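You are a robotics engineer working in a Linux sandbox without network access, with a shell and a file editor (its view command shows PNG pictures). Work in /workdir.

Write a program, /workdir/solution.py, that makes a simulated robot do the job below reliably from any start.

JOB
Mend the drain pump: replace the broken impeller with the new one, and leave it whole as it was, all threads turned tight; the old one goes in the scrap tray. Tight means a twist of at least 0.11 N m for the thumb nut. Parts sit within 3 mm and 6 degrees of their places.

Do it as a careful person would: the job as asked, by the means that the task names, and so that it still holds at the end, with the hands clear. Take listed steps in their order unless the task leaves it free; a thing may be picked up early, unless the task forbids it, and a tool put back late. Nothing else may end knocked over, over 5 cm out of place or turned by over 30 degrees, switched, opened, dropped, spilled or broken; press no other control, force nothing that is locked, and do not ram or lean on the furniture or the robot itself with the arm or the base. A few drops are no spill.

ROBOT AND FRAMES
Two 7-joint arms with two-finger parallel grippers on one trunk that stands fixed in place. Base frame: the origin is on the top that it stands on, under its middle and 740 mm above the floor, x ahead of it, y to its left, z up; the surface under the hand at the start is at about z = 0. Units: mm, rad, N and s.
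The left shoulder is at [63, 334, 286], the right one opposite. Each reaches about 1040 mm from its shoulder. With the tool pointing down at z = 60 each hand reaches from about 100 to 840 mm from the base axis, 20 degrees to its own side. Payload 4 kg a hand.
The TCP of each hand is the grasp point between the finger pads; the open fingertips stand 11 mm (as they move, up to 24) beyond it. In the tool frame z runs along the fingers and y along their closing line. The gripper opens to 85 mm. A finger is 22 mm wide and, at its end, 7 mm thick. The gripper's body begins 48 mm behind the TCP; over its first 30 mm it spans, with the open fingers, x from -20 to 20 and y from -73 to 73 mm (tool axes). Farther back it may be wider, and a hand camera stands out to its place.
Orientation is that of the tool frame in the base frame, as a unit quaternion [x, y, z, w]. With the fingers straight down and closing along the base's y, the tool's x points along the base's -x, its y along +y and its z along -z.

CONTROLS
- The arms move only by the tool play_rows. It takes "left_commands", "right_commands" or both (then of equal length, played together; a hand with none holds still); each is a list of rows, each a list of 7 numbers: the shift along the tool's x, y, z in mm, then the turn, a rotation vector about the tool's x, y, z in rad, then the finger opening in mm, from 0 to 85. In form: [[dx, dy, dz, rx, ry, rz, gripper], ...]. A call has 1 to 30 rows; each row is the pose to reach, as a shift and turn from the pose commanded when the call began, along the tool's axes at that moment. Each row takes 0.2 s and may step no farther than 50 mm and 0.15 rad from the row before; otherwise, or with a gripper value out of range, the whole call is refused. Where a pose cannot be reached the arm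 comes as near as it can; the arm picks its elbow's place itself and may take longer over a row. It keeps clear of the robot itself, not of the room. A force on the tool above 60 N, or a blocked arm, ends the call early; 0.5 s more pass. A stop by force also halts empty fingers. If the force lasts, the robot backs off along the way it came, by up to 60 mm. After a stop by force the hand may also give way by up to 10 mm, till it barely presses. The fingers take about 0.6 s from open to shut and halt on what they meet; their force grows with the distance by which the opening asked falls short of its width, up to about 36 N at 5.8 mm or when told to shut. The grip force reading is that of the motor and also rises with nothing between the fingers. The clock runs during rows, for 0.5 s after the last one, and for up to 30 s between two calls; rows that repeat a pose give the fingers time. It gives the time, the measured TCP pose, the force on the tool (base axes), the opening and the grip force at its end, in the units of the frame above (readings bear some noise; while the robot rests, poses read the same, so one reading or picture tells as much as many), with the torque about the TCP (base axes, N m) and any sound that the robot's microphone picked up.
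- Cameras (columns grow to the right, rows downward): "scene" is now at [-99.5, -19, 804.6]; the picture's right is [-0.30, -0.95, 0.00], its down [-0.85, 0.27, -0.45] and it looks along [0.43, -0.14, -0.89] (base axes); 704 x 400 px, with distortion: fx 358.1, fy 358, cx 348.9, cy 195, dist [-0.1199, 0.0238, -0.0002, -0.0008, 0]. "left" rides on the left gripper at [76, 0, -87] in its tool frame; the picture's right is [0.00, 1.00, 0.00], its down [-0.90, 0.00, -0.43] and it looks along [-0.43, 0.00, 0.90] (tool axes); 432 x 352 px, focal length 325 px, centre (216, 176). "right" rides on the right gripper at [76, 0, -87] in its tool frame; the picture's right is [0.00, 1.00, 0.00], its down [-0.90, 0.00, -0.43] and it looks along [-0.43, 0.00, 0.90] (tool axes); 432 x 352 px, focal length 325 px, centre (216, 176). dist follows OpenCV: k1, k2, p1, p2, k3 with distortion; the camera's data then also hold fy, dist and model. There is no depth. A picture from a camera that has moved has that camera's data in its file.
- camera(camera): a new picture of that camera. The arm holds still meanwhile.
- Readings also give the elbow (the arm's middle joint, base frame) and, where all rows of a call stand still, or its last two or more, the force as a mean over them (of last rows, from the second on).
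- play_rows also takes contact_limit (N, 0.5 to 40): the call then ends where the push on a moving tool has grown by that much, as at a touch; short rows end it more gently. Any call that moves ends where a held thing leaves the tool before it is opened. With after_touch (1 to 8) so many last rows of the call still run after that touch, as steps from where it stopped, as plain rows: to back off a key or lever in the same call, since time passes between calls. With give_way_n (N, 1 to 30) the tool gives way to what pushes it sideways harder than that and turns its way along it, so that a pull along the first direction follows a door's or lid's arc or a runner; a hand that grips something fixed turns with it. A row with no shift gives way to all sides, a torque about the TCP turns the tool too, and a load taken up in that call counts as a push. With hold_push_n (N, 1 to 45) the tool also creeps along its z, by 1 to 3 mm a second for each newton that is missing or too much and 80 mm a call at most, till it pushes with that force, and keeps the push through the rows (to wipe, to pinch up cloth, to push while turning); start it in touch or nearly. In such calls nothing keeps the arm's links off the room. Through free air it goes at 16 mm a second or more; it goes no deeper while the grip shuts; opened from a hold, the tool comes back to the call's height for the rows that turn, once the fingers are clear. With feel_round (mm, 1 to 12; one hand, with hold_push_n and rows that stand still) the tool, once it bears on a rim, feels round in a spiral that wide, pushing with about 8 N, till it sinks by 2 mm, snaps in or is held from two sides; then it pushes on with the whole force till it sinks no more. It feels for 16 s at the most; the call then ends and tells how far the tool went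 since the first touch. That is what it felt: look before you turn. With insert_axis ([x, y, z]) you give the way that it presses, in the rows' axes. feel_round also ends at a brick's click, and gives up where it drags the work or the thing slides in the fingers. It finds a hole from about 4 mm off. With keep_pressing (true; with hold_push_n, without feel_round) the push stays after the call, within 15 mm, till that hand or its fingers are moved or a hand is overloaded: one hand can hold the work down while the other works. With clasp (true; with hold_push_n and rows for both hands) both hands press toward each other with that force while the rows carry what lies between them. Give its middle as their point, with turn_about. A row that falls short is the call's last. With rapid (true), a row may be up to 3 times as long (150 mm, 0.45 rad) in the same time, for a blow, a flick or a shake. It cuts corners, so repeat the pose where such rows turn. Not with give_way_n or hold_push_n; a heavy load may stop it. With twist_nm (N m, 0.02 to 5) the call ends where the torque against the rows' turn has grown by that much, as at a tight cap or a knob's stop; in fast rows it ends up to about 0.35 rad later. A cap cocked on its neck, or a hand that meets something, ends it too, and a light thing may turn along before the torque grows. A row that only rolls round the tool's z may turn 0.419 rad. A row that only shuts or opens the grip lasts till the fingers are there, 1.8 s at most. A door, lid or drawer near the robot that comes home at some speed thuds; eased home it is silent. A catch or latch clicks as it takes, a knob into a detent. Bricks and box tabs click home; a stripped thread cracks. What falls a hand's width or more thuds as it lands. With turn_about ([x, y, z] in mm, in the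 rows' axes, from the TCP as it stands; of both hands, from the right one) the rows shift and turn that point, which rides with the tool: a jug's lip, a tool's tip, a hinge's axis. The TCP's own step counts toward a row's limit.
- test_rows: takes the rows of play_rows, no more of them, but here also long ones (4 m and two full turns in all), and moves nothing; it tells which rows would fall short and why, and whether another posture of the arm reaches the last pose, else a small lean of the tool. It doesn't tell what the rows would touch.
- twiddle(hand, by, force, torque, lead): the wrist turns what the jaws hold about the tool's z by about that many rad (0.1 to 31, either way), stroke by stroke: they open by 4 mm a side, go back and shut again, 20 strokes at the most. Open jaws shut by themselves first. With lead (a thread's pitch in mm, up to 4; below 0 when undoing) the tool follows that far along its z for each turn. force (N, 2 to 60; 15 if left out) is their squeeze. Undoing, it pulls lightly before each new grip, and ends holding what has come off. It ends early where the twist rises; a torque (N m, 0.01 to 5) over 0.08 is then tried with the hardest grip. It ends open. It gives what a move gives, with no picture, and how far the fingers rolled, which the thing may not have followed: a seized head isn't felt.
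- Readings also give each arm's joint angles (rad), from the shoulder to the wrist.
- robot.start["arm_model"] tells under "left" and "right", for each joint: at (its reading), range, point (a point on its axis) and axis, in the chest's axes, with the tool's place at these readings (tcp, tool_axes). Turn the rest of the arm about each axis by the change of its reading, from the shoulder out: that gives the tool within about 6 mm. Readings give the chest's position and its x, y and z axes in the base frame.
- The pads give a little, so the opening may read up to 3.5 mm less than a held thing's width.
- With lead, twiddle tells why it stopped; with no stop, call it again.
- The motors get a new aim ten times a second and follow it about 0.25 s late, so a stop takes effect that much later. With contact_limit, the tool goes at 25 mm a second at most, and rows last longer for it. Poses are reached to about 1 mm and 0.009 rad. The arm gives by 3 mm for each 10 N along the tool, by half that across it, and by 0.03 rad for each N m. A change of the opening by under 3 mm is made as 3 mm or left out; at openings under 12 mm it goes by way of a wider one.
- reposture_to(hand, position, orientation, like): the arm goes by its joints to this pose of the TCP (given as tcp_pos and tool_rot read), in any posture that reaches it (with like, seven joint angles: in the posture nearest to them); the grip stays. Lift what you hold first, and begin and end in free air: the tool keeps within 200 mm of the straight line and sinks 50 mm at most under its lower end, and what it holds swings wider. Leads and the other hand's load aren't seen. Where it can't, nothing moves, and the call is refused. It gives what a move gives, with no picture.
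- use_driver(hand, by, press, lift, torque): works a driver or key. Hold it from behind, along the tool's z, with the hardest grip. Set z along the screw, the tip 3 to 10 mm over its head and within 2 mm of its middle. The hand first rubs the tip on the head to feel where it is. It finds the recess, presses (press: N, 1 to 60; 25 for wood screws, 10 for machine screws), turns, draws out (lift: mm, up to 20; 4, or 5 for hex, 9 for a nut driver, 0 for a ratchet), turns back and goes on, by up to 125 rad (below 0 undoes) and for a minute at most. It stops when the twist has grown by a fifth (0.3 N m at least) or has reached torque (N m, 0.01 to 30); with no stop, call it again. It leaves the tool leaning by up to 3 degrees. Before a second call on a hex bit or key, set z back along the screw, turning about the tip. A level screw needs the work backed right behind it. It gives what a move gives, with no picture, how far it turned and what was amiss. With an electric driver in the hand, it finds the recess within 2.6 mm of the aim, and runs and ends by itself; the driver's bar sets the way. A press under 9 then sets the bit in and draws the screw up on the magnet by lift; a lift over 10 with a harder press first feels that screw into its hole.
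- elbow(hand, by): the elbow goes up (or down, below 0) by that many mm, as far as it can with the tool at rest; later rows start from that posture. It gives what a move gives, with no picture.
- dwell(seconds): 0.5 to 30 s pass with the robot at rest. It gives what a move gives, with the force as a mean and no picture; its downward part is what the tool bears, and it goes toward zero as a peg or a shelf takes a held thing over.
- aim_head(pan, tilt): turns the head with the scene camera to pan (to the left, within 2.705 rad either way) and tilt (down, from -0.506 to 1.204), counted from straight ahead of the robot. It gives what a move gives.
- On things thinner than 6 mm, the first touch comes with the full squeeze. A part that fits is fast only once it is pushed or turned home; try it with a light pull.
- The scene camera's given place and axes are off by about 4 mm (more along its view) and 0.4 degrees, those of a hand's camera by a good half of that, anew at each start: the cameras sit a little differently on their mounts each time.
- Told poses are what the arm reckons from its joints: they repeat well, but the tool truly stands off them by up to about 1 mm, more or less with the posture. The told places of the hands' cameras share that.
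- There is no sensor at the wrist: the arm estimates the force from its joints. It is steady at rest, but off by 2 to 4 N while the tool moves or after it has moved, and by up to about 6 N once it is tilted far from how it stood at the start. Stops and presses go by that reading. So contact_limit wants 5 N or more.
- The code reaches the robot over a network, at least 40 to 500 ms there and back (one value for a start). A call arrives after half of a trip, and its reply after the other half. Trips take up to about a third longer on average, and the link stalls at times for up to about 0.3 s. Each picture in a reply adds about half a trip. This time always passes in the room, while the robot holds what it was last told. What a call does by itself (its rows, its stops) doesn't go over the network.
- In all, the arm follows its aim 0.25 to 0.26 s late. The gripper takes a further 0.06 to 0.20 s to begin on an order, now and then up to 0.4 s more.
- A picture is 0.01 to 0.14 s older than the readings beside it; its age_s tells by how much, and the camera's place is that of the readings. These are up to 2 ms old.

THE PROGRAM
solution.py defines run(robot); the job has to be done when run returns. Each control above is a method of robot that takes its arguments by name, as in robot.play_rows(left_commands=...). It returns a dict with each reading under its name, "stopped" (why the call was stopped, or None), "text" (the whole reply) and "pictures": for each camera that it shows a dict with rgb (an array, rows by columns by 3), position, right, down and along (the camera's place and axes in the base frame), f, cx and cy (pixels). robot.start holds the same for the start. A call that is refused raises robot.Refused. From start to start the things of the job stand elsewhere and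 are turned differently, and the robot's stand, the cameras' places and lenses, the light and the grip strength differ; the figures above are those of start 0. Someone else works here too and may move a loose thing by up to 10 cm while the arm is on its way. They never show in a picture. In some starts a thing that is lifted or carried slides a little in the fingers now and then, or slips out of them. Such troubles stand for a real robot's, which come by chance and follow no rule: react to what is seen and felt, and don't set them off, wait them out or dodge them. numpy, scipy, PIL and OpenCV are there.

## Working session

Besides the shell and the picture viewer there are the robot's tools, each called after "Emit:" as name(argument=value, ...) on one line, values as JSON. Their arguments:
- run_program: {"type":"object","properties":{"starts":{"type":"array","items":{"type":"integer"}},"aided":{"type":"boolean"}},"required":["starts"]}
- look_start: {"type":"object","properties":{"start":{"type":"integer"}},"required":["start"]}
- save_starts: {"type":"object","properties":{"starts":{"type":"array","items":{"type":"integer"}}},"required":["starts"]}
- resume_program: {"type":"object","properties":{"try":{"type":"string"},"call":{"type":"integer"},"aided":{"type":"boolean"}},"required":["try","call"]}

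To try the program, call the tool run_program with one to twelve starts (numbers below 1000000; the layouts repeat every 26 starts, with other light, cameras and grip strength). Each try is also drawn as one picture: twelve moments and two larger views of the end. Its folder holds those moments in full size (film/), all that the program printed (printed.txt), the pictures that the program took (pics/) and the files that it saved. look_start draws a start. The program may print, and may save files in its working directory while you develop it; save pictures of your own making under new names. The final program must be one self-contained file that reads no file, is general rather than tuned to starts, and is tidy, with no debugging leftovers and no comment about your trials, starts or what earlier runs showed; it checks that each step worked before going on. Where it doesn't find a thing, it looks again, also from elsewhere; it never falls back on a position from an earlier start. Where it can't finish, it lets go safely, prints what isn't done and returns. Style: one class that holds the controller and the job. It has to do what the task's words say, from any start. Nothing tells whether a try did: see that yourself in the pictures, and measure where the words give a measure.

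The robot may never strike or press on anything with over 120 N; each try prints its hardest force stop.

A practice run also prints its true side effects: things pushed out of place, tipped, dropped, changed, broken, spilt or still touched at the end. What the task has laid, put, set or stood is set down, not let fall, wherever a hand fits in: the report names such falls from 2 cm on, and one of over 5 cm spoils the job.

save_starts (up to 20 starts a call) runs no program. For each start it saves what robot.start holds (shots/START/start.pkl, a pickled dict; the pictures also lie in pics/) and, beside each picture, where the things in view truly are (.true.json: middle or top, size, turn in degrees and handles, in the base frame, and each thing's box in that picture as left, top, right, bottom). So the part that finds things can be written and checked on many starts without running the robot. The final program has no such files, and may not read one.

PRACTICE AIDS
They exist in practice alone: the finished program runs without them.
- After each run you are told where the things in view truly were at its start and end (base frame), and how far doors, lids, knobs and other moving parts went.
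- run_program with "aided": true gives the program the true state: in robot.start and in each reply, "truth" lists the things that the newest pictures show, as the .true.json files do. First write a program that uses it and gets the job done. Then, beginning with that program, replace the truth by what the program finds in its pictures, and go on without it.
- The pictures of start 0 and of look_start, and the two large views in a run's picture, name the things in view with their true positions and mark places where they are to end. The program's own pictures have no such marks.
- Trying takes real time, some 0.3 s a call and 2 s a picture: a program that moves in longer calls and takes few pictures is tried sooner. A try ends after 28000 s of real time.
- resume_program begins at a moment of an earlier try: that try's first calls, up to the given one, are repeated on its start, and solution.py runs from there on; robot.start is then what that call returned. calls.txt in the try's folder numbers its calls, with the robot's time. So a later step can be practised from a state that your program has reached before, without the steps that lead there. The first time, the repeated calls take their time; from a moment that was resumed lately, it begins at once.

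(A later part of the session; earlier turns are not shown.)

```bash
cd /workdir; cat dev/src/c_arm.py dev/src/d_plan.py dev/src/e_find.py
```

```text
    # ------------------------------------------------------------------ moving an arm

    def tool(self):
        return frame(np.add(self.reading[self.hand + '_tcp_pos'], self.bias[self.hand]),
                     Rotation.from_quat(self.reading[self.hand + '_tool_rot']).as_rotvec())

    def width(self):
        return self.reading[self.hand + '_gripper_width']

    def send(self, rows, **options):
        """Plays rows; tells whether they were stopped. A part that leaves the fingers raises InterruptedError."""
        self.reading = self.robot.play_rows(**{self.hand + '_commands': np.array(rows, float).tolist()}, **options)
        self.grip = rows[-1][6]
        stopped = self.reading['stopped'] or ''
        if self.held and ('left the tool' in stopped or self.width() < self.held.shape.width / 2):
            raise InterruptedError
        return bool(stopped)

    def rows_to(self, poses):
        """Rows that lead from where the tool stands through the poses."""
        steps, rows, last = inv(self.tool()) @ poses, [], np.zeros(3)
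        for step, turn in zip(steps, rotvec(steps)):
            windings = np.outer(1 + TURN * np.arange(-1, 2) / max(norm(turn), 1e-9), turn)
            last = windings[norm(windings - last, axis=1).argmin()]
            rows.append([*step[:3, 3], *last, self.grip])
        return rows

    def rehearse(self, rows):
        return self.robot.test_rows(**{self.hand + '_commands': np.array(rows, float).tolist()})['text']

    def rows_in_reach(self, rows):
        short = re.search(r'fall short: row (\d+)', self.rehearse(rows))
        return int(short.group(1)) - 1 if short else len(rows)

    def move(self, *waypoints, step=35, **options):
        """Goes straight from pose to pose; tells whether it was stopped."""
        poses = [self.tool()]
        for waypoint in waypoints:
            change = inv(poses[-1]) @ waypoint
            shift, turn = change[:3, 3], rotvec(change)
            shares = np.linspace(0, 1, int(max(norm(shift) / step, norm(turn) / 0.12)) + 2)[1:, None]
            poses += list(poses[-1] @ frame(shares * shift, shares * turn))
        return self.follow(np.array(poses[1:]), **options)

    def follow(self, poses, **options):
        for chunk in np.array_split(poses, (len(poses) + 19) // 20):
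            if norm((inv(self.tool()) @ chunk[0])[:3, 3]) > 49 or norm(rotvec(inv(self.tool()) @ chunk[0])) > 0.149:
                return True
            if self.send(self.rows_to(chunk), **options):
                return True
        return False

    def lower(self, goal, pushes):
        """Sinks onto a pose with growing pushes; gives the height that is left."""
        for push in pushes:
            self.move(raised(goal, -1.5 - 0.3 * push), step=4, contact_limit=push)
            gap = self.tool()[2, 3] - goal[2, 3]
            if gap < 1.5:
                break
        return gap

    def squeeze(self, part):
        """Shuts the fingers; tells whether they hold something as wide as the part."""
        self.send([[0, 0, 0, 0, 0, 0, SHUT]])
        return abs(self.width() - part.shape.width) < 5

    def release(self, opening, back):
        """Opens the fingers and draws them straight back."""
        self.held = None
        self.send([[0, 0, -share * back, 0, 0, 0, opening] for share in (0, 0, 0.1, 0.3, 0.6, 1)])

    def raise_elbow(self):
        """Rolling the tool swings the elbow to and fro; lifts it where it has strayed too far down."""
        sunk = self.elbows(self.hand, self.tool()[None])[0, 2, 3] - self.reading[self.hand + '_elbow'][2]
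        if sunk > 32:
            self.reading = self.robot.elbow(hand=self.hand, by=float(sunk - 15))

    def swing(self, hand, *postures):
        """Takes an arm by its joints through postures, each a bearing and the six further angles."""
        side = SIDE[hand]
        joints = np.array(self.reading[hand + '_joint angles'])
        for bearing, angles in postures:
            start, end = joints, np.array([-side * bearing, *angles])
            count = int((abs(end - start) * (1, 1, 1, 1, 1, 1, 0.4)).max() / 0.5) + 1
            for joints in np.linspace(start, end, count + 1)[1:]:
                roll, pitch = side * joints[::2] * (-1, 1, 1, 1), joints[1::2]
                pose = frame(SHOULDER[hand])
                for link, length in enumerate((UPPER_ARM, FOREARM, WRIST)):
                    pose = pose @ upright(yaw=roll[link]) @ pitched(pitch[link]) @ frame(length * UP)
                pose = pose @ upright(yaw=roll[3] + np.pi)
                self.reading = self.robot.reposture_to(
                    hand=hand, position=pose[:3, 3].tolist(), like=joints.tolist(),
                    orientation=Rotation.from_matrix(pose[:3, :3]).as_quat().tolist())
                if self.reading['stopped']:
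                    raise RuntimeError(f'the {hand} arm met something on its way')

    def stowage(self, hand):
        """The bearing of the pump from an arm, and how far the arm leans away from it while it waits."""
        x, y, _ = self.pump.pose[:3, 3] - SHOULDER[hand]
        return np.arctan2(y, x), 0.55 if np.hypot(x, y) < 400 else 0.2

    def stow(self, hand):
        bearing, lean = self.stowage(hand)
        x, y, _ = self.reading[hand + '_tcp_pos'] - SHOULDER[hand]
        self.swing(hand, (np.arctan2(y, x), RAISED), (bearing, (-lean, 0, lean + 0.2, 0, 1.0, 0)))

    def use(self, hand):
        """Brings an arm out; the other one waits upright."""
        if hand != self.hand:
            if self.hand:
                aloft = np.array([self.stowage(self.hand)[0], 330, 420, np.pi, 0, 0])
                if not self.travel(self.polar_pose(self.hand, aloft)):
                    raise RuntimeError(f'the {self.hand} arm cannot make way')
                self.stow(self.hand)
            bearing = self.stowage(hand)[0]
            self.swing(hand, (bearing, RAISED), (bearing, READY))
            self.hand, self.grip, self.trail = hand, OPEN, []

    # ------------------------------------------------------------------ keeping clear

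    @staticmethod
    def polar(hand, poses):
        """Tool poses as the wrist's bearing and radius, the tool's height, its twist and its lean."""
        wrist = drawn_back(poses, WRIST)[..., :3, 3] - SHOULDER[hand]
        bearing = np.arctan2(wrist[..., 1], wrist[..., 0])
        turn = upright(yaw=-bearing) @ poses @ DOWN
        lean = np.cross(UP, turn[..., :3, 2]) / np.sinc(tilt_of(turn) / np.pi)[..., None]
        twist = yaw_of(frame(turn=-lean) @ turn) % TURN
        radius = norm(wrist[..., :2], axis=-1)
        return np.stack([bearing, radius, poses[..., 2, 3], twist, lean[..., 0], lean[..., 1]], -1)

    @staticmethod
    def polar_pose(hand, states):
        """The tool poses of polar states, with the wrist drawn into its reach."""
        bearing, radius, height, twist, *lean = np.moveaxis(states, -1, 0)
        turn = frame(turn=np.stack([*lean, 0 * twist], -1)) @ upright(yaw=twist) @ DOWN
        rise = height - WRIST * turn[..., 2, 2] - SHOULDER[hand][2]
        radius = np.clip(radius, *(np.sqrt(np.maximum(reach ** 2 - rise ** 2, 0)) for reach in REACH))
        wrist = frame(np.stack([np.minimum(radius, 885 - 0.75 * rise), 0 * radius, rise], -1))
        return upright(SHOULDER[hand], bearing) @ wrist @ drawn_back(turn, -WRIST)

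    @staticmethod
    def hanging(hand, at):
        """Tool poses straight down at given places, with the wrist in the middle of its range."""
        x, y, _ = np.moveaxis(at - SHOULDER[hand], -1, 0)
        return upright(at, np.arctan2(-y, -x)) @ DOWN

    def obstacles(self, hand, ignore=None):
        other = OTHER[hand]
        bearing, lean = self.stowage(other)
        shoulder = upright(SHOULDER[other], bearing)
        blocks = self.fixtures + placed(shoulder, block(-55, 55, 46, (0, 28)))
        blocks += placed(shoulder @ pitched(-lean), block(0, UPPER_ARM + 50, 55))
        for thing in self.things:
            skipped = thing is self.held or thing is ignore or thing.place == 'pump'
            if not skipped and thing.pose is not None:
                blocks += placed(thing.pose, *thing.shape.blocks)
        return blocks

    @staticmethod
    def distances(points, blocks):
        """How far each point is from the nearest block; below 0 inside."""
        least = np.inf
        for centre, half, radius in blocks:
            x, y, z = np.moveaxis(abs((points - centre[:3, 3]) @ centre[:3, :3]) - half, -1, 0)
            level = np.hypot(x.clip(0), y.clip(0)) - radius
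            least = np.minimum(least, np.hypot(level.clip(0), z.clip(0)) + np.maximum(level, z).clip(None, 0))
        return least

    def balls(self, opening):
        """Spheres (x, y, z, radius) that stand for the hand and its load, in the tool frame."""
        tip, inner, link = np.interp(opening, *FINGERTIP), opening / 2, 39 + 16 * opening / OPEN
        half = [(x, inner + 3.5, tip - 4, 4) for x in (-7, 7)] + [(x, inner + 5, tip - 17, 6) for x in (-6, 6)]
        half += [(0, inner + 9, tip - 34, 13), (0, link, -52, 18), (0, link, -80, 18), (74, 10, -90, 14)]
        balls = [(x, side * y, z, radius) for side in (1, -1) for x, y, z, radius in half] + [(50, 0, -100, 22)]
        balls += [(0, 0, z, 45) for z in np.linspace(-90, -WRIST, 6)]
        if self.held:
            balls += [(*at, 0) for at in carry(self.held.hold, np.concatenate(self.held.shape.solids)[::9])]
        return np.array(balls)

    def elbows(self, hand, poses):
        """For each tool pose, the frame of the forearm when the elbow stands highest."""
        bearing, radius = self.polar(hand, poses)[:, :2].T
        rise = drawn_back(poses, WRIST)[:, 2, 3] - SHOULDER[hand][2]
        span = np.hypot(radius, rise).clip(*REACH)
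        bend = np.arccos((span ** 2 - UPPER_ARM ** 2 - FOREARM ** 2) / (2 * UPPER_ARM * FOREARM))
        lift = np.arctan2(radius, rise) - np.arctan2(FOREARM * np.sin(bend), UPPER_ARM + FOREARM * np.cos(bend))
        return upright(SHOULDER[hand], bearing) @ pitched(lift) @ frame(UPPER_ARM * UP) @ pitched(bend)

    def room(self, hand, poses, opening, ignore=None):
        """For each tool pose, how far the arm and its load are from the things and from the limits of its joints."""
        elbow, wrist = self.elbows(hand, poses), drawn_back(poses, WRIST)[:, :3, 3]
        bearing, span = self.polar(hand, poses)[:, 0], norm(wrist - SHOULDER[hand], axis=1)
        bent = inv(elbow) @ poses
        way = np.where(bent[:, 0, 2] < 0, -1, 1)
        angles = (np.arctan2(bent[:, 1, 2], way * bent[:, 0, 2]), np.arccos(bent[:, 2, 2].clip(-1, 1)),
                  np.arctan2(bent[:, 2, 1], way * bent[:, 2, 0]))
        room = np.min([span - REACH[0], REACH[1] - span, bearing * 100 + 295, 295 - bearing * 100]
                      + [100 * (limit - abs(angle)) for limit, angle in zip((1.3, 1.95, 2.4), angles)], 0)
        balls = self.balls(opening)
        forearm = wrist[:, None] + np.linspace(0.15, 1, 6)[:, None] * (elbow[:, :3, 3] - wrist)[:, None]
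        points = np.concatenate([carry(poses, balls[:, :3]), forearm], 1)
        distances = self.distances(points, self.obstacles(hand, ignore))
        return np.minimum(room, (distances - np.r_[balls[:, 3], [45] * 6]).min(1))

    def ways(self, goal):
        """Free ways up, across and down to a pose as rows of poses, the clearest and shortest first."""
        start, end = self.polar(self.hand, np.array([self.tool(), goal]))
        wound = np.pi - SIDE[self.hand] * self.reading[self.hand + '_joint angles'][6]
        start[3] += TURN * np.round((wound - start[3]) / TURN)
        heights, found = np.unique(np.maximum((0, 175, 260, 335, 410), max(start[2], end[2]))), []
        leans = (1, 0) if norm([start[4:], end[4:]]) > 0.07 else (0,)
        for height, radius, lean in product(heights, (None, 190, 260, 340, 430, 530), leans):
            corners = np.array([start, start, start, end, end, end])
            corners[1:5, 2] = height
            corners[1:5, 4:] *= lean
            if radius:
                corners[2:4, 1] = radius
            states = np.concatenate([np.linspace(one, other, count) for one, other, count
                                     in zip(corners, corners[1:], (12, 10, 36, 10, 12))])
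            poses = self.polar_pose(self.hand, states)
            steps = inv(poses[:-1]) @ poses[1:]
            rows = np.maximum(norm(steps[:, :3, 3], axis=1) / 38, norm(rotvec(steps), axis=1) / 0.12) + 1e-6
            room = self.room(self.hand, poses, max(self.grip, self.width()))
            if room.min() > min(0, room[0], room[-1]) - 1.5:
                marks = np.linspace(0, rows.sum(), int(rows.sum()) + 2)[1:]
                spaced = np.stack([np.interp(marks, np.r_[0, rows.cumsum()], column) for column in states.T], 1)
                found.append((rows @ (1 + ((25 - room[1:]).clip(0) / 8) ** 2), spaced))
        return [self.polar_pose(self.hand, states) for _, states in sorted(found, key=lambda way: way[0])[:3]]

    def travel(self, goal, *beyond):
        """Goes to a pose if it, and any beyond it, can be reached; tells whether the tool is there."""
        self.raise_elbow()
        for way in self.ways(goal):
            trial = self.rows_to(np.array([*way[::-(len(way) // 29 + 1)][::-1], *beyond]))
            if self.rows_in_reach(trial) == len(trial):
                self.trail = way[:-1]
                return not self.follow(way) and norm((inv(self.tool()) @ goal)[:3, 3]) < 12
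        return self.back_out() and self.travel(goal, *beyond)

    def back_out(self):
        """Retraces the last way a little if the robot's own body keeps the hand from rising; tells whether it did."""
        rising = self.rows_to(raised(self.tool(), np.linspace(0, max(220 - self.tool()[2, 3], 0), 6)))
        if not len(self.trail) or 'would meet' not in self.rehearse(rising):
            return False
        steps, self.trail = self.trail[:-3:-1], self.trail[:-2]
        return not self.move(*steps, contact_limit=8)

    def go_over(self, goals, stand_off, opening, ignore=None, costs=0, hands=None):
        """Picks the best of many tool poses and travels to stand off from it; gives it, or None if none will do."""
        hovers = drawn_back(goals, stand_off)
        for hand in hands or [self.hand]:
            room = np.minimum(self.room(hand, goals, opening, ignore), self.room(hand, hovers, opening, ignore))
            twist, lean = self.polar(hand, goals)[:, 3], tilt_of(goals)
            merit = room.clip(None, 20) - costs - 14 * (lean > 0.07) - 20 * lean - 2 * abs(twist - np.pi)
            merit -= 12 * (self.room(hand, raised(hovers, (200 - hovers[:, 2, 3]).clip(0)), opening, ignore) < 0)
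            if hand == self.hand:
                merit -= 2 * abs(twist - self.polar(hand, self.tool())[3])
            merit[room < 0] = -np.inf
            for _ in range(min(10, np.isfinite(merit).sum())):
                best = merit.argmax()
                self.use(hand)
                self.grip = SHUT if self.held else opening
                if self.travel(hovers[best], goals[best]):
                    return goals[best]
                merit -= (apart(goals, goals[best]) < 120) * (12 + 8 * (abs(twist - twist[best]) < 0.4))
                merit[best] = -np.inf
        return None

    def shade(self, goals):
        """Costs for tool poses whose camera would have the pump in its way."""
        return 0.2 * (120 - apart(goals @ CAMERA, self.pump.pose)).clip(0)

    def free_rolls(self):
        """How far the tool can roll either way where it stands."""
        ends = []
        for limit in self.polar(self.hand, self.tool())[3] - TWIST[::-1]:
            rolls = np.linspace(0, limit, 30)
            room = self.room(self.hand, self.tool() @ upright(yaw=rolls), NUT.opening, self.pump)
            clear = np.cumprod(room > min(8, room[0] - 2)).sum()
            reached = self.rows_in_reach([[0, 0, 0, 0, 0, roll, self.grip] for roll in rolls[:clear]])
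            ends.append(rolls[max(reached - 1, 0)])
        return min(ends[0] + 0.05, 0), max(ends[1] - 0.05, 0)

    # ------------------------------------------------------------------ looking for things

    def survey(self):
        views, (ahead, _) = [], self.reading['head pan, tilt']
        for pan in -1.6, -0.55, 0.55, 1.6:
            self.robot.aim_head(pan=pan, tilt=1.2)
            views.append(self.look('scene'))
        self.reading = self.robot.aim_head(pan=ahead, tilt=1.2)
        return views

    def places_to_look(self, part):
        """Where a thing may be: at its last place, where the head sees its colour, or where the head sees nothing."""
        near = self.pump.pose if part.pose is None else part.pose
        if part.pose is not None:
            yield near
        views = self.survey()
        yield from self.hints(views, part)
        green = np.any([self.from_above(view, 'green', 0) for view in views], 0)
        size = 2 * (part.shape.core // CELL) - 1
        hidden = GRID[cv2.erode(np.uint8(self.table & ~green), np.ones((size, size))) > 0]
        while len(hidden):
            at = hidden[norm(hidden - near[:3, 3], axis=1).argmin()]
            hidden = hidden[norm(hidden - at, axis=1) > 100]
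            yield upright(at)

    def find(self, part):
        """Searches the table for a thing with the hands' cameras."""
        if self.held:
            self.lay(self.held)
            if self.held:
                return
        for place in self.places_to_look(part):
            aims = (upright(place[:3, 3] * (1, 1, 0), YAWS[::2, None]) @ pitched(LEANS) @ DOWN).reshape(-1, 4, 4)
            goals = drawn_back(aims, 200)
            if self.go_over(goals, 0, OPEN, None, self.shade(goals), [self.hand, OTHER[self.hand]]) is not None:
                view = self.look()
                part.place = 'tray' if self.lies_in_tray(view, part) else 'table'
                if part.place == 'tray' or self.recognise(view, part):
                    return
        raise RuntimeError(f'the {part.name} is not to be found')

    def observe(self, thing):
        """Looks at a thing under the hand; where it is not there, searches for it and gives None."""
        view = self.look()
        if self.held:
            self.check_hold(view)
        if self.recognise(view, thing):
            return view
        self.find(thing)
        return None

    def get_ready(self):
        """Finds the pump, raises the arms, maps the table and calibrates the working hand's camera."""
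        views = [self.develop(self.robot.start['pictures']['scene'], 'scene')]
        self.map_table(views)
        if not self.recognise(views[0], self.pump):
            views += self.survey()
            self.map_table(views)
            if not any(self.recognise(view, self.pump) for view in views[1:]):
                raise RuntimeError('the pump is not to be found')
        self.main = 'left' if self.pump.pose[1, 3] < 0 else 'right'
        for hand in OTHER[self.main], self.main:
            self.stow(hand)
        views += self.survey()
        self.map_table(views)
        self.map_walls()
        self.map_leaflet(views)
        for thing in self.tray, self.new:
            thing.pose = next(iter(self.hints(views, thing)), None)
        self.use(self.main)
        self.calibrate()
        self.home = self.pump.pose

    def calibrate(self):
        """Finds how the camera really sits on the hand, from views of the pump with the wrist turned differently."""
        views, poses = [], []
        for twist, height in (180, 260), (60, 190), (300, 190), (180, 190), (120, 220), (240, 220):
            goals = upright(self.pump.pose[:3, 3] + height * UP, YAWS) @ DOWN
            costs = 30 * abs(self.polar(self.hand, goals)[:, 3] - np.radians(twist))
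            view = self.go_over(goals, 0, OPEN, costs=costs) is not None and self.observe(self.pump)
            if view and self.hand == self.main:
                views, poses = zip(*[(seen, pose) for seen, pose in zip([*views, view], [*poses, self.pump.pose])
                                     if apart(pose, self.pump.pose) < 20])
            self.use(self.main)
            if len(views) == 4:
                views[0].doubt = np.array([2, 2, 4, 0.004, 0.004, 0.004])
                self.pump.pose, self.lens[self.main] = self.fit(views, self.pump, self.pump.pose, STANDING, poses)
                self.map_table(views)
                return
        raise RuntimeError('the pump cannot be seen from enough sides')
```

```bash
cd /workdir; cat dev/src/f_handle.py dev/src/g_pump.py dev/src/h_job.py
```

```text
    # ------------------------------------------------------------------ taking and placing

    @staticmethod
    def grasps(shape, on_pump):
        """Tool poses that hold a part, in its frame. Over the table the hand may lean, its fingertips just clear."""
        leans, gap = (LEANS[:1], 0) if on_pump else (np.r_[[RIGHTING_LEAN] * bool(shape.righted), LEANS], 1.2)
        pivots = np.multiply.outer(np.maximum(shape.tips, gap + 11 * abs(np.sin(leans))) + 6 * np.cos(leans), UP)
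        tools = upright(pivots, shape.grips[:, None]) @ pitched(leans) @ DOWN
        return drawn_back(tools, np.interp(shape.width, *FINGERTIP) - 6).reshape(-1, 4, 4)

    @staticmethod
    def rights(shape, holds):
        """Whether a tumbled nut is held so that the hand can give it a quarter turn toward upright."""
        return (holds[..., 0, 2] < -0.6) & ((holds[..., 1, 1] > 0.9) | (shape is UPTURNED_NUT))

    def reach_for(self, part, hands):
        """Puts the open fingers round a part; tells whether that worked."""
        on_pump, shape = part.place == 'pump', part.shape
        holder = self.pump if on_pump else part
        grasps = self.grasps(shape, on_pump)
        goals = self.pose_of(part) @ grasps
        costs = 0 if on_pump else self.shade(goals)
        if shape.righted:
            costs += 60 * ~self.rights(shape, inv(grasps))
        elif not on_pump and shape.period == TURN:
            there = self.room(self.main, self.pump.pose @ part.seat @ grasps, shape.opening, self.pump)
            costs += 20 * (there < 0) - there.clip(0, 20) / 2
        before = holder.pose
        goal = self.go_over(goals, STAND_OFF, shape.opening, holder, costs, hands)
        if goal is None:
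            self.find(holder)
            return False
        if not self.observe(holder) or part.shape is not shape:
            return False
        goal = holder.pose @ inv(before) @ goal
        change = inv(self.tool()) @ goal
        if norm(change[:2, 3]) > 8 or norm(rotvec(change)) > 0.25:
            return False
        self.move(drawn_back(goal, 28), goal, step=8, contact_limit=8)
        if norm((inv(self.tool()) @ goal)[:3, 3]) > 0.8:
            self.move(goal, contact_limit=8)
        if norm((inv(self.tool()) @ goal)[:3, 3]) > 2.5:
            self.release(shape.opening, STAND_OFF)
            return False
        return True

    def take(self, part):
        """Grips the part between the fingers; tells whether it is held."""
        hold = inv(self.tool()) @ self.pose_of(part)
        if not self.squeeze(part):
            self.release(part.shape.opening, STAND_OFF)
            return False
        hold[1, 3] = 0
        self.held, part.place, part.hold, part.pose, part.rise = part, 'hand', hold, None, 0
        return True

    def put(self, part, place):
        part.place, part.pose = place, None if place == 'pump' else self.standing(self.pose_of(part))
        self.release(part.shape.width + 6 if place == 'tray' else part.shape.opening, STAND_OFF)

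    @staticmethod
    def standing(pose):
        return upright(pose[:3, 3] * (1, 1, 0), np.arctan2(pose[1, 0], pose[0, 0]))

    def pick(self, part):
        """Lifts a part from the table, by the hand that is to use it if that can reach it."""
        taker = part.taker or self.main
        if part.pose is None:
            self.find(part)
        if self.reach_for(part, [taker, OTHER[taker]]) and self.take(part):
            self.move(drawn_back(self.tool(), STAND_OFF))
            if part.shape.righted and self.rights(part.shape, part.hold):
                middle, part.shape = carry(part.hold, part.shape.middle * UP)[0], part.shape.righted
                part.hold = frame(middle) @ DOWN @ pitched(-RIGHTING_LEAN - TURN / 4) @ frame(-part.shape.middle * UP)

    def places(self, part, reserved):
        """Free poses for a part on the table, with costs: best near the pump, roomy and easy for the hands."""
        shape, pump = part.shape, self.pump.pose[:3, 3]
        free = np.minimum(CELL * cv2.distanceTransform(np.uint8(self.bare), cv2.DIST_L2, 5),
                          self.distances(GRID + UP, self.obstacles(self.hand) + reserved))
        spots = GRID[::5, ::5][((free > shape.core + 10) & (norm(GRID - pump, axis=2) < 700))[::5, ::5]]
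        costs = 0.03 * norm(spots - pump, axis=1)
        grasps = [(part.taker or self.main, frame())]
        if part is self.held and (grasps[0][0] != self.hand or part.hold[0, 2] > 0.6):
            grasps.append((self.hand, pitched(min(np.arcsin(part.hold[0, 2]), LEANS.max()))))
        for hand, lean in grasps:
            tools = self.hanging(hand, spots + 25 * UP)
            ease = np.sort([self.room(hand, tools @ upright(yaw=roll) @ lean, shape.opening) for roll in ROLLS], 0)[-2]
            costs += 100 * (ease < 3) - 0.4 * ease.clip(None, 30)
        for share in 0.3, 0.5, 0.7, 0.9:
            between = self.hanging(self.main, pump + share * (spots - pump) + 200 * UP)
            costs += 20 * (self.room(self.main, between, shape.opening) < 0)
        poses = upright(spots[np.argsort(costs)[:600], None], YAWS).reshape(-1, 4, 4)
        cells = (carry(poses, np.concatenate(shape.solids)[::4]) - GRID[0, 0])[..., 1::-1] / CELL
        margins = self.sample(free, cells).min(1)
        costs = np.repeat(np.sort(costs)[:600], len(YAWS)) - 0.5 * margins.clip(None, 30)
        best = [index for index in np.argsort(costs) if margins[index] > 10][:3000]
        if not best:
            raise RuntimeError(f'there is no free place for the {part.name}')
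        return poses[best], costs[best]

    def lay(self, part):
        """Sets the held part down on bare table, keeping the best places for larger parts that are yet to come."""
        shape, reserved = part.shape, []
        for thing in self.chamber, self.cover:
            if thing.place == self.old.place == 'pump':
                best = self.places(thing, reserved)[0][0]
                reserved += [(centre, half, radius + 8) for centre, half, radius in placed(best, *thing.shape.blocks)]
        poses, costs = self.places(part, reserved)
        if shape.righted:
            costs += 60 * (self.room(self.main, poses @ self.grasps(shape, False)[0], shape.opening) < 10)
        askew = frame(turn=min(LEANS.max() - np.arcsin(part.hold[0, 2]), 0) * part.hold[1, :3])
        goal = self.go_over(poses @ askew @ inv(part.hold), STAND_OFF, shape.opening, costs=costs)
        if goal is None:
            raise RuntimeError(f'there is no free place for the {part.name}')
        view = self.look()
        self.check_hold(view)
        pose = goal @ part.hold
        goal = raised(goal, shape.radius * np.sin(tilt_of(pose)) - pose[2, 3])
        if self.looks_bare(view, pose):
            if self.lower(goal, (5, 7)) < 5:
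                self.put(part, 'table')
            else:
                self.bare &= norm(GRID - pose[:3, 3], axis=2) > shape.core
                self.move(drawn_back(goal, STAND_OFF))

    def discard(self, part):
        """Sets the held part down in the scrap tray, or lays it out for the other hand if that is too far."""
        if self.tray.pose is None:
            self.find(self.tray)
            return
        before, span = self.tray.pose, part.shape.width + 16
        tilts = frame(np.multiply.outer(part.shape.radius * abs(np.sin(LEANS)), UP), np.outer(LEANS, part.hold[1, :3]))
        goals = (before @ upright(TRAY.floor * UP, YAWS[:, None]) @ tilts @ inv(part.hold)).reshape(-1, 4, 4)
        goal = self.go_over(goals, 2 * STAND_OFF, span)
        if goal is None:
            part.taker = OTHER[self.hand]
            self.lay(part)
        elif self.observe(self.tray) and apart(before, self.tray.pose) < 8:
            goal = self.tray.pose @ inv(before) @ goal
            if self.room(self.hand, goal[None], span)[0] > -1 and norm(rotvec(inv(self.tool()) @ goal)) < 0.3:
                self.move(drawn_back(goal, STAND_OFF))
                if self.lower(goal, (5, 7)) < 8:
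                    self.put(part, 'tray')
                    if not self.lies_in_tray(self.look(), part):
                        self.find(part)
                else:
                    self.move(drawn_back(goal, STAND_OFF))

    def recover(self):
        """Finds out where a part that left the fingers has come to lie."""
        part, pose = self.held, self.pose_of(self.held)
        print(f'The {part.name} slipped from the fingers.')
        part.place, part.pose = 'table', self.standing(pose)
        self.release(part.shape.opening, STAND_OFF)
        if apart(pose, self.pump.pose @ part.seat) < 15:
            self.inspect(part)
        else:
            self.find(part)

    # ------------------------------------------------------------------ work on the pump

    def inspect(self, part):
        """Looks from above how far a part stands over its seat in the pump; if it is not there, searches for it."""
        part.place, part.pose, part.rise = 'pump', None, 0
        for _ in range(3):
            goals = upright(self.pose_of(part)[:3, 3] * (1, 1, 0) + 180 * UP, YAWS) @ DOWN
            near = self.hand == self.main and norm(self.tool()[:3, 3] - goals[0, :3, 3]) < 45
            there = near or self.go_over(goals, 0, part.shape.opening, hands=[self.main]) is not None
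            if there and (view := self.observe(self.pump)):
                break
        else:
            raise RuntimeError(f'the {part.name} cannot be checked')
        rise = self.rise_of(view, part)
        if rise is None:
            part.place, part.pose = 'table', self.standing(self.pose_of(part))
            self.find(part)
        elif rise > 2.5:
            part.rise = rise

    def shift_pump(self, goal):
        """Drags the pump to a pose nearby, holding it by the inlet's tube."""
        for _ in range(4):
            if not 2 < np.hypot(apart(goal, self.pump.pose), 50 * yaw_of(inv(goal) @ self.pump.pose)) < 40:
                return
            if self.reach_for(self.cover, [self.main]):
                before = self.tool()
                if self.squeeze(self.cover):
                    self.move(goal @ inv(self.pump.pose) @ before, step=2, contact_limit=15)
                self.pump.pose = self.standing(self.tool() @ inv(before) @ self.pump.pose)
                self.release(COVER.opening, STAND_OFF)
                self.observe(self.pump)

    def make_room(self):
        """Moves the pump a little if a nut stands too near an arm's column for the hand to turn there."""
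        shifts = np.array([(x, y, 0) for x, y in product(range(-32, 33, 4), repeat=2) if np.hypot(x, y) < 33])
        poses = frame(shifts) @ self.pump.pose
        nuts = carry(poses, np.c_[STUDS, [0] * 3])[..., :2]
        space = norm(nuts - SHOULDER[OTHER[self.main]][:2], axis=2).min(1)
        rim = carry(poses, np.linspace(PLATE[[0, 1, 3, 2]], PLATE[[1, 3, 2, 0]], 8).reshape(-1, 3))
        free = self.distances(rim, self.obstacles(self.main, self.pump)).min(1)
        steps = norm(shifts, axis=1)
        if space[steps.argmin()] < 127:
            costs = steps + 5 * (137 - space).clip(0) + 0.5 * (40 - free).clip(0) + 20 * (8 - free).clip(0)
            self.shift_pump(poses[costs.argmin()])

    def roll(self, angle, opening, sink=0.0):
        """Sets the fingers, then rolls and sinks the tool slowly till it rests; tells whether it got there."""
        goal = self.tool() @ upright(yaw=angle)
        shares = np.r_[np.linspace(0, 1, int(abs(angle) / 0.19) + 2), 1]
        stopped = self.send([[0, 0, share * sink, 0, 0, share * angle, opening] for share in shares])
        return not stopped and norm(rotvec(inv(self.tool()) @ goal)) < 0.15

    def spin(self, nut, height):
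        """Runs the nut between the open fingers along its thread by a height; tells whether each stroke took it."""
        angle, opening = -TURN * height / PITCH, NUT.opening - 3
        back, forth = self.free_rolls()[::int(np.sign(angle))]
        if abs(forth - back) < 0.3:
            raise RuntimeError(f'there is no room to turn the {nut.name}')
        strokes = int(np.ceil(angle / (forth - back)))
        for stroke in range(strokes):
            if not self.roll(-angle / strokes if stroke else back, opening):
                return False
            self.raise_elbow()
            if stroke % 4 == 1 and self.recognise(self.look(), self.pump) and apart(self.tool(), self.pose_of(nut)) > 5:
                return False
            if not self.roll(angle / strokes, SHUT, -height / strokes) or abs(self.width() - NUT.width) > 3:
                return False
        return self.roll(-angle / strokes / 2, opening)

    def wiggle(self, angle, sink, swings):
        """Twists the held impeller to and fro on its shaft while the hand sinks or rises."""
        turns = angle * np.sin(np.linspace(0, TURN, 13)[1:])
        for _ in range(0, swings, 2):
            if self.send([[0, 0, sink * (k + 1) / 6 / swings, 0, 0, turn, SHUT] for k, turn in enumerate(turns)]):
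                return

    def remove(self, part):
        """Takes a part off the pump."""
        if not self.reach_for(part, [self.main]):
            return
        if part.shape is NUT:
            if not self.spin(part, max(THREAD_START - self.pose_of(part)[2, 3], 0) + 1.3):
                self.put(part, 'pump')
                self.inspect(part)
                return
            part.rise = max(part.rise, THREAD_START - part.seat[2, 3])
            self.recognise(self.look(), self.pump)
        seated, before = self.tool(), self.pump.pose
        if not self.take(part):
            self.inspect(part)
            return
        clear = raised(seated, max(STUD_TOP + 8 - self.pose_of(part)[2, 3], 8))
        if part.shape is IMPELLER:
            self.wiggle(0.55, part.seat[2, 3] - SHAFT_TOP - 3, 12)
        for push in 7, 9:
            if not self.move(clear, step=4, contact_limit=push):
                break
        risen = self.tool()[2, 3] > clear[2, 3] - 3
        if risen and self.recognise(self.look(), self.pump) and apart(before, self.pump.pose) < 6:
            self.move(raised(self.tool(), 22))
        else:
            self.lower(seated, (8,))
            self.put(part, 'pump')
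            self.inspect(part)

    def enter(self, part, seat):
        """Lowers the held part onto its studs or shaft; tells whether they went into it."""
        def over(height):
            return raised(self.pump.pose @ seat @ inv(part.hold), height - seat[2, 3])

        entry = part.shape.entry
        for _ in range(4):
            self.move(over(entry + 8), step=8, contact_limit=8)
            view = self.look()
            self.check_hold(view)
            if not self.recognise(view, self.pump) or apart(over(entry), self.tool()) > 6 or tilt_of(part.hold) > 0.06:
                break
            self.move(over(entry + 5), over(entry + 2), step=3)
            self.lower(over(seat[2, 3]), (6,))
            if self.pose_of(part)[2, 3] < entry - 2.5:
                return True
        self.move(raised(self.tool(), HOVER - self.pose_of(part)[2, 3]))
        return False

    def install(self, part):
        """Puts the held part on the pump and brings it home; lays it down for a new grip if that does not work."""
        shape, goal = part.shape, None
        rest = THREAD_START if shape is NUT else part.seat[2, 3]
        seats = upright((*part.seat[:2, 3], rest), np.arange(0, TURN - 0.01, shape.period) if shape.period else YAWS)
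        goals = self.pump.pose @ seats @ inv(part.hold)
        if self.hand == self.main and tilt_of(part.hold) < 0.06 and not shape.righted:
            costs = 0.05 * apart(goals @ CAMERA, self.pump.pose)
            goal = self.go_over(goals, HOVER - rest, shape.opening, self.pump, costs)
        if goal is None:
            self.lay(part)
            return
        seat, before = seats[abs(goals - goal).sum((1, 2)).argmin()], self.pump.pose
        if not self.observe(self.pump) or apart(before, self.pump.pose) > 10 or tilt_of(part.hold) > 0.06:
            return
        if not self.enter(part, seat):
            self.lay(part)
            return

        def gap():
            return self.pose_of(part)[2, 3] - rest

        if shape is NUT:
            self.held, part.place, part.rise = None, 'pump', 0
            self.spin(part, part.seat[2, 3] - rest + 0.3)
        else:
            for push in 8, 10, 12:
                if gap() > 1.2:
                    self.move(raised(self.tool(), 2))
                    self.lower(raised(self.tool(), -gap()), (push,))
        if shape is IMPELLER:
            if gap() > 1.2:
                self.wiggle(0.3, gap() + 2, 2 * int(gap() / 3 + 1))
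            self.lower(raised(self.tool(), -gap()), (16,))
        self.put(part, 'pump')

    def tighten(self, nut):
        """Turns a nut until the torque is reached; gives how far it went, or infinity if it did not get tight."""
        if not any(self.reach_for(nut, [self.main]) for _ in range(5)):
            raise RuntimeError(f'the {nut.name} cannot be gripped')
        turned, stopped = 0, ''
        while turned < 3 * TURN and not stopped:
            back, forth = self.free_rolls()
            self.roll(max(back, min(forth - 2, 0)), NUT.opening - 3)
            self.reading = self.robot.twiddle(hand=self.hand, by=max(min(forth - back, 1.2), 0.1), force=20,
                                              torque=TIGHT, lead=PITCH)
            turned, stopped = turned + max(abs(self.reading['fingers rolled']), 0.1), self.reading['stopped'] or ''
            self.raise_elbow()
        self.release(NUT.opening, STAND_OFF)
        return turned if 'torque' in stopped else np.inf

    # ------------------------------------------------------------------ the job

    def transfer(self, part, destination):
        """Gets a part to the table, the tray or the pump, one checked step at a time."""
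        deliver = dict(table=self.lay, tray=self.discard, pump=self.install)[destination]
        deadline = self.reading['time'] + PATIENCE
        for _ in range(32):
            astray = part.pose is not None and part.pose[2, 3] > PLATE_TOP / 2
            if part.place == destination and not astray:
                return
            if self.reading['time'] > deadline:
                break
            try:
                dict(pump=self.remove, table=self.pick, hand=deliver)[part.place](part)
            except InterruptedError:
                self.recover()
        raise RuntimeError(f'the {part.name} did not get to the {destination}')

    def refit(self, part):
        """Puts a part into the pump, and again if it is not seen to sit on its seat."""
        for _ in range(4):
            self.transfer(part, 'pump')
            self.inspect(part)
            if part.place == 'pump' and not part.rise:
                return
            if part.shape is not NUT or part.rise > 7.5:
                self.transfer(part, 'table')
            elif part.place == 'pump' and self.reach_for(part, [self.main]):
                self.spin(part, 1 - part.rise)
                self.put(part, 'pump')
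        raise RuntimeError(f'the {part.name} does not go onto its seat')

    def tighten_nuts(self):
        """Tightens the nuts in turn until all three, one after the other, were found tight."""
        tight = 0
        for nut in 4 * self.nuts[::-1]:
            turned = self.tighten(nut)
            tight = tight + 1 if turned < 0.8 else int(turned < np.inf)
            if tight == len(self.nuts):
                return
        raise RuntimeError('the thumb nuts do not get tight')

    def withdraw(self):
        """Sets down what is still held and lifts the hand clear."""
        if self.held:
            try:
                self.transfer(self.held, 'table')
            except RuntimeError:
                if self.held:
                    self.lower(raised(self.tool(), -self.pose_of(self.held)[2, 3]), (6,))
                    self.release(OPEN, STAND_OFF)
        if self.hand:
            self.move(raised(self.tool(), max(0, 220 - self.tool()[2, 3])), contact_limit=15)

    def run(self):
        steps = [('surveying the table', self.get_ready), ('making room to turn the nuts', self.make_room)]
        steps += [(f'taking off the {part.name}', self.transfer, part, 'table')
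                  for part in (*self.nuts, self.cover, self.chamber)]
        steps += [('putting the broken impeller in the scrap tray', self.transfer, self.old, 'tray')]
        steps += [(f'fitting the {part.name}', self.refit, part) for part in (self.new, self.chamber, self.cover)]
        steps += [('making room to turn the nuts', self.make_room)]
        steps += [(f'fitting the {nut.name}', self.refit, nut) for nut in self.nuts[::-1]]
        steps += [('tightening the thumb nuts', self.tighten_nuts)]
        steps += [('moving the pump back to its place', lambda: self.shift_pump(self.home))]
        for done, (_, action, *arguments) in enumerate(steps):
            try:
                action(*arguments)
            except (RuntimeError, self.robot.Refused) as trouble:
                print(f'Stopped: {trouble}. Not done:', '; '.join(step[0] for step in steps[done:]) + '.')
                break
        else:
            print('The pump is mended.')
        self.withdraw()


def run(robot):
    PumpRepair(robot).run()
```

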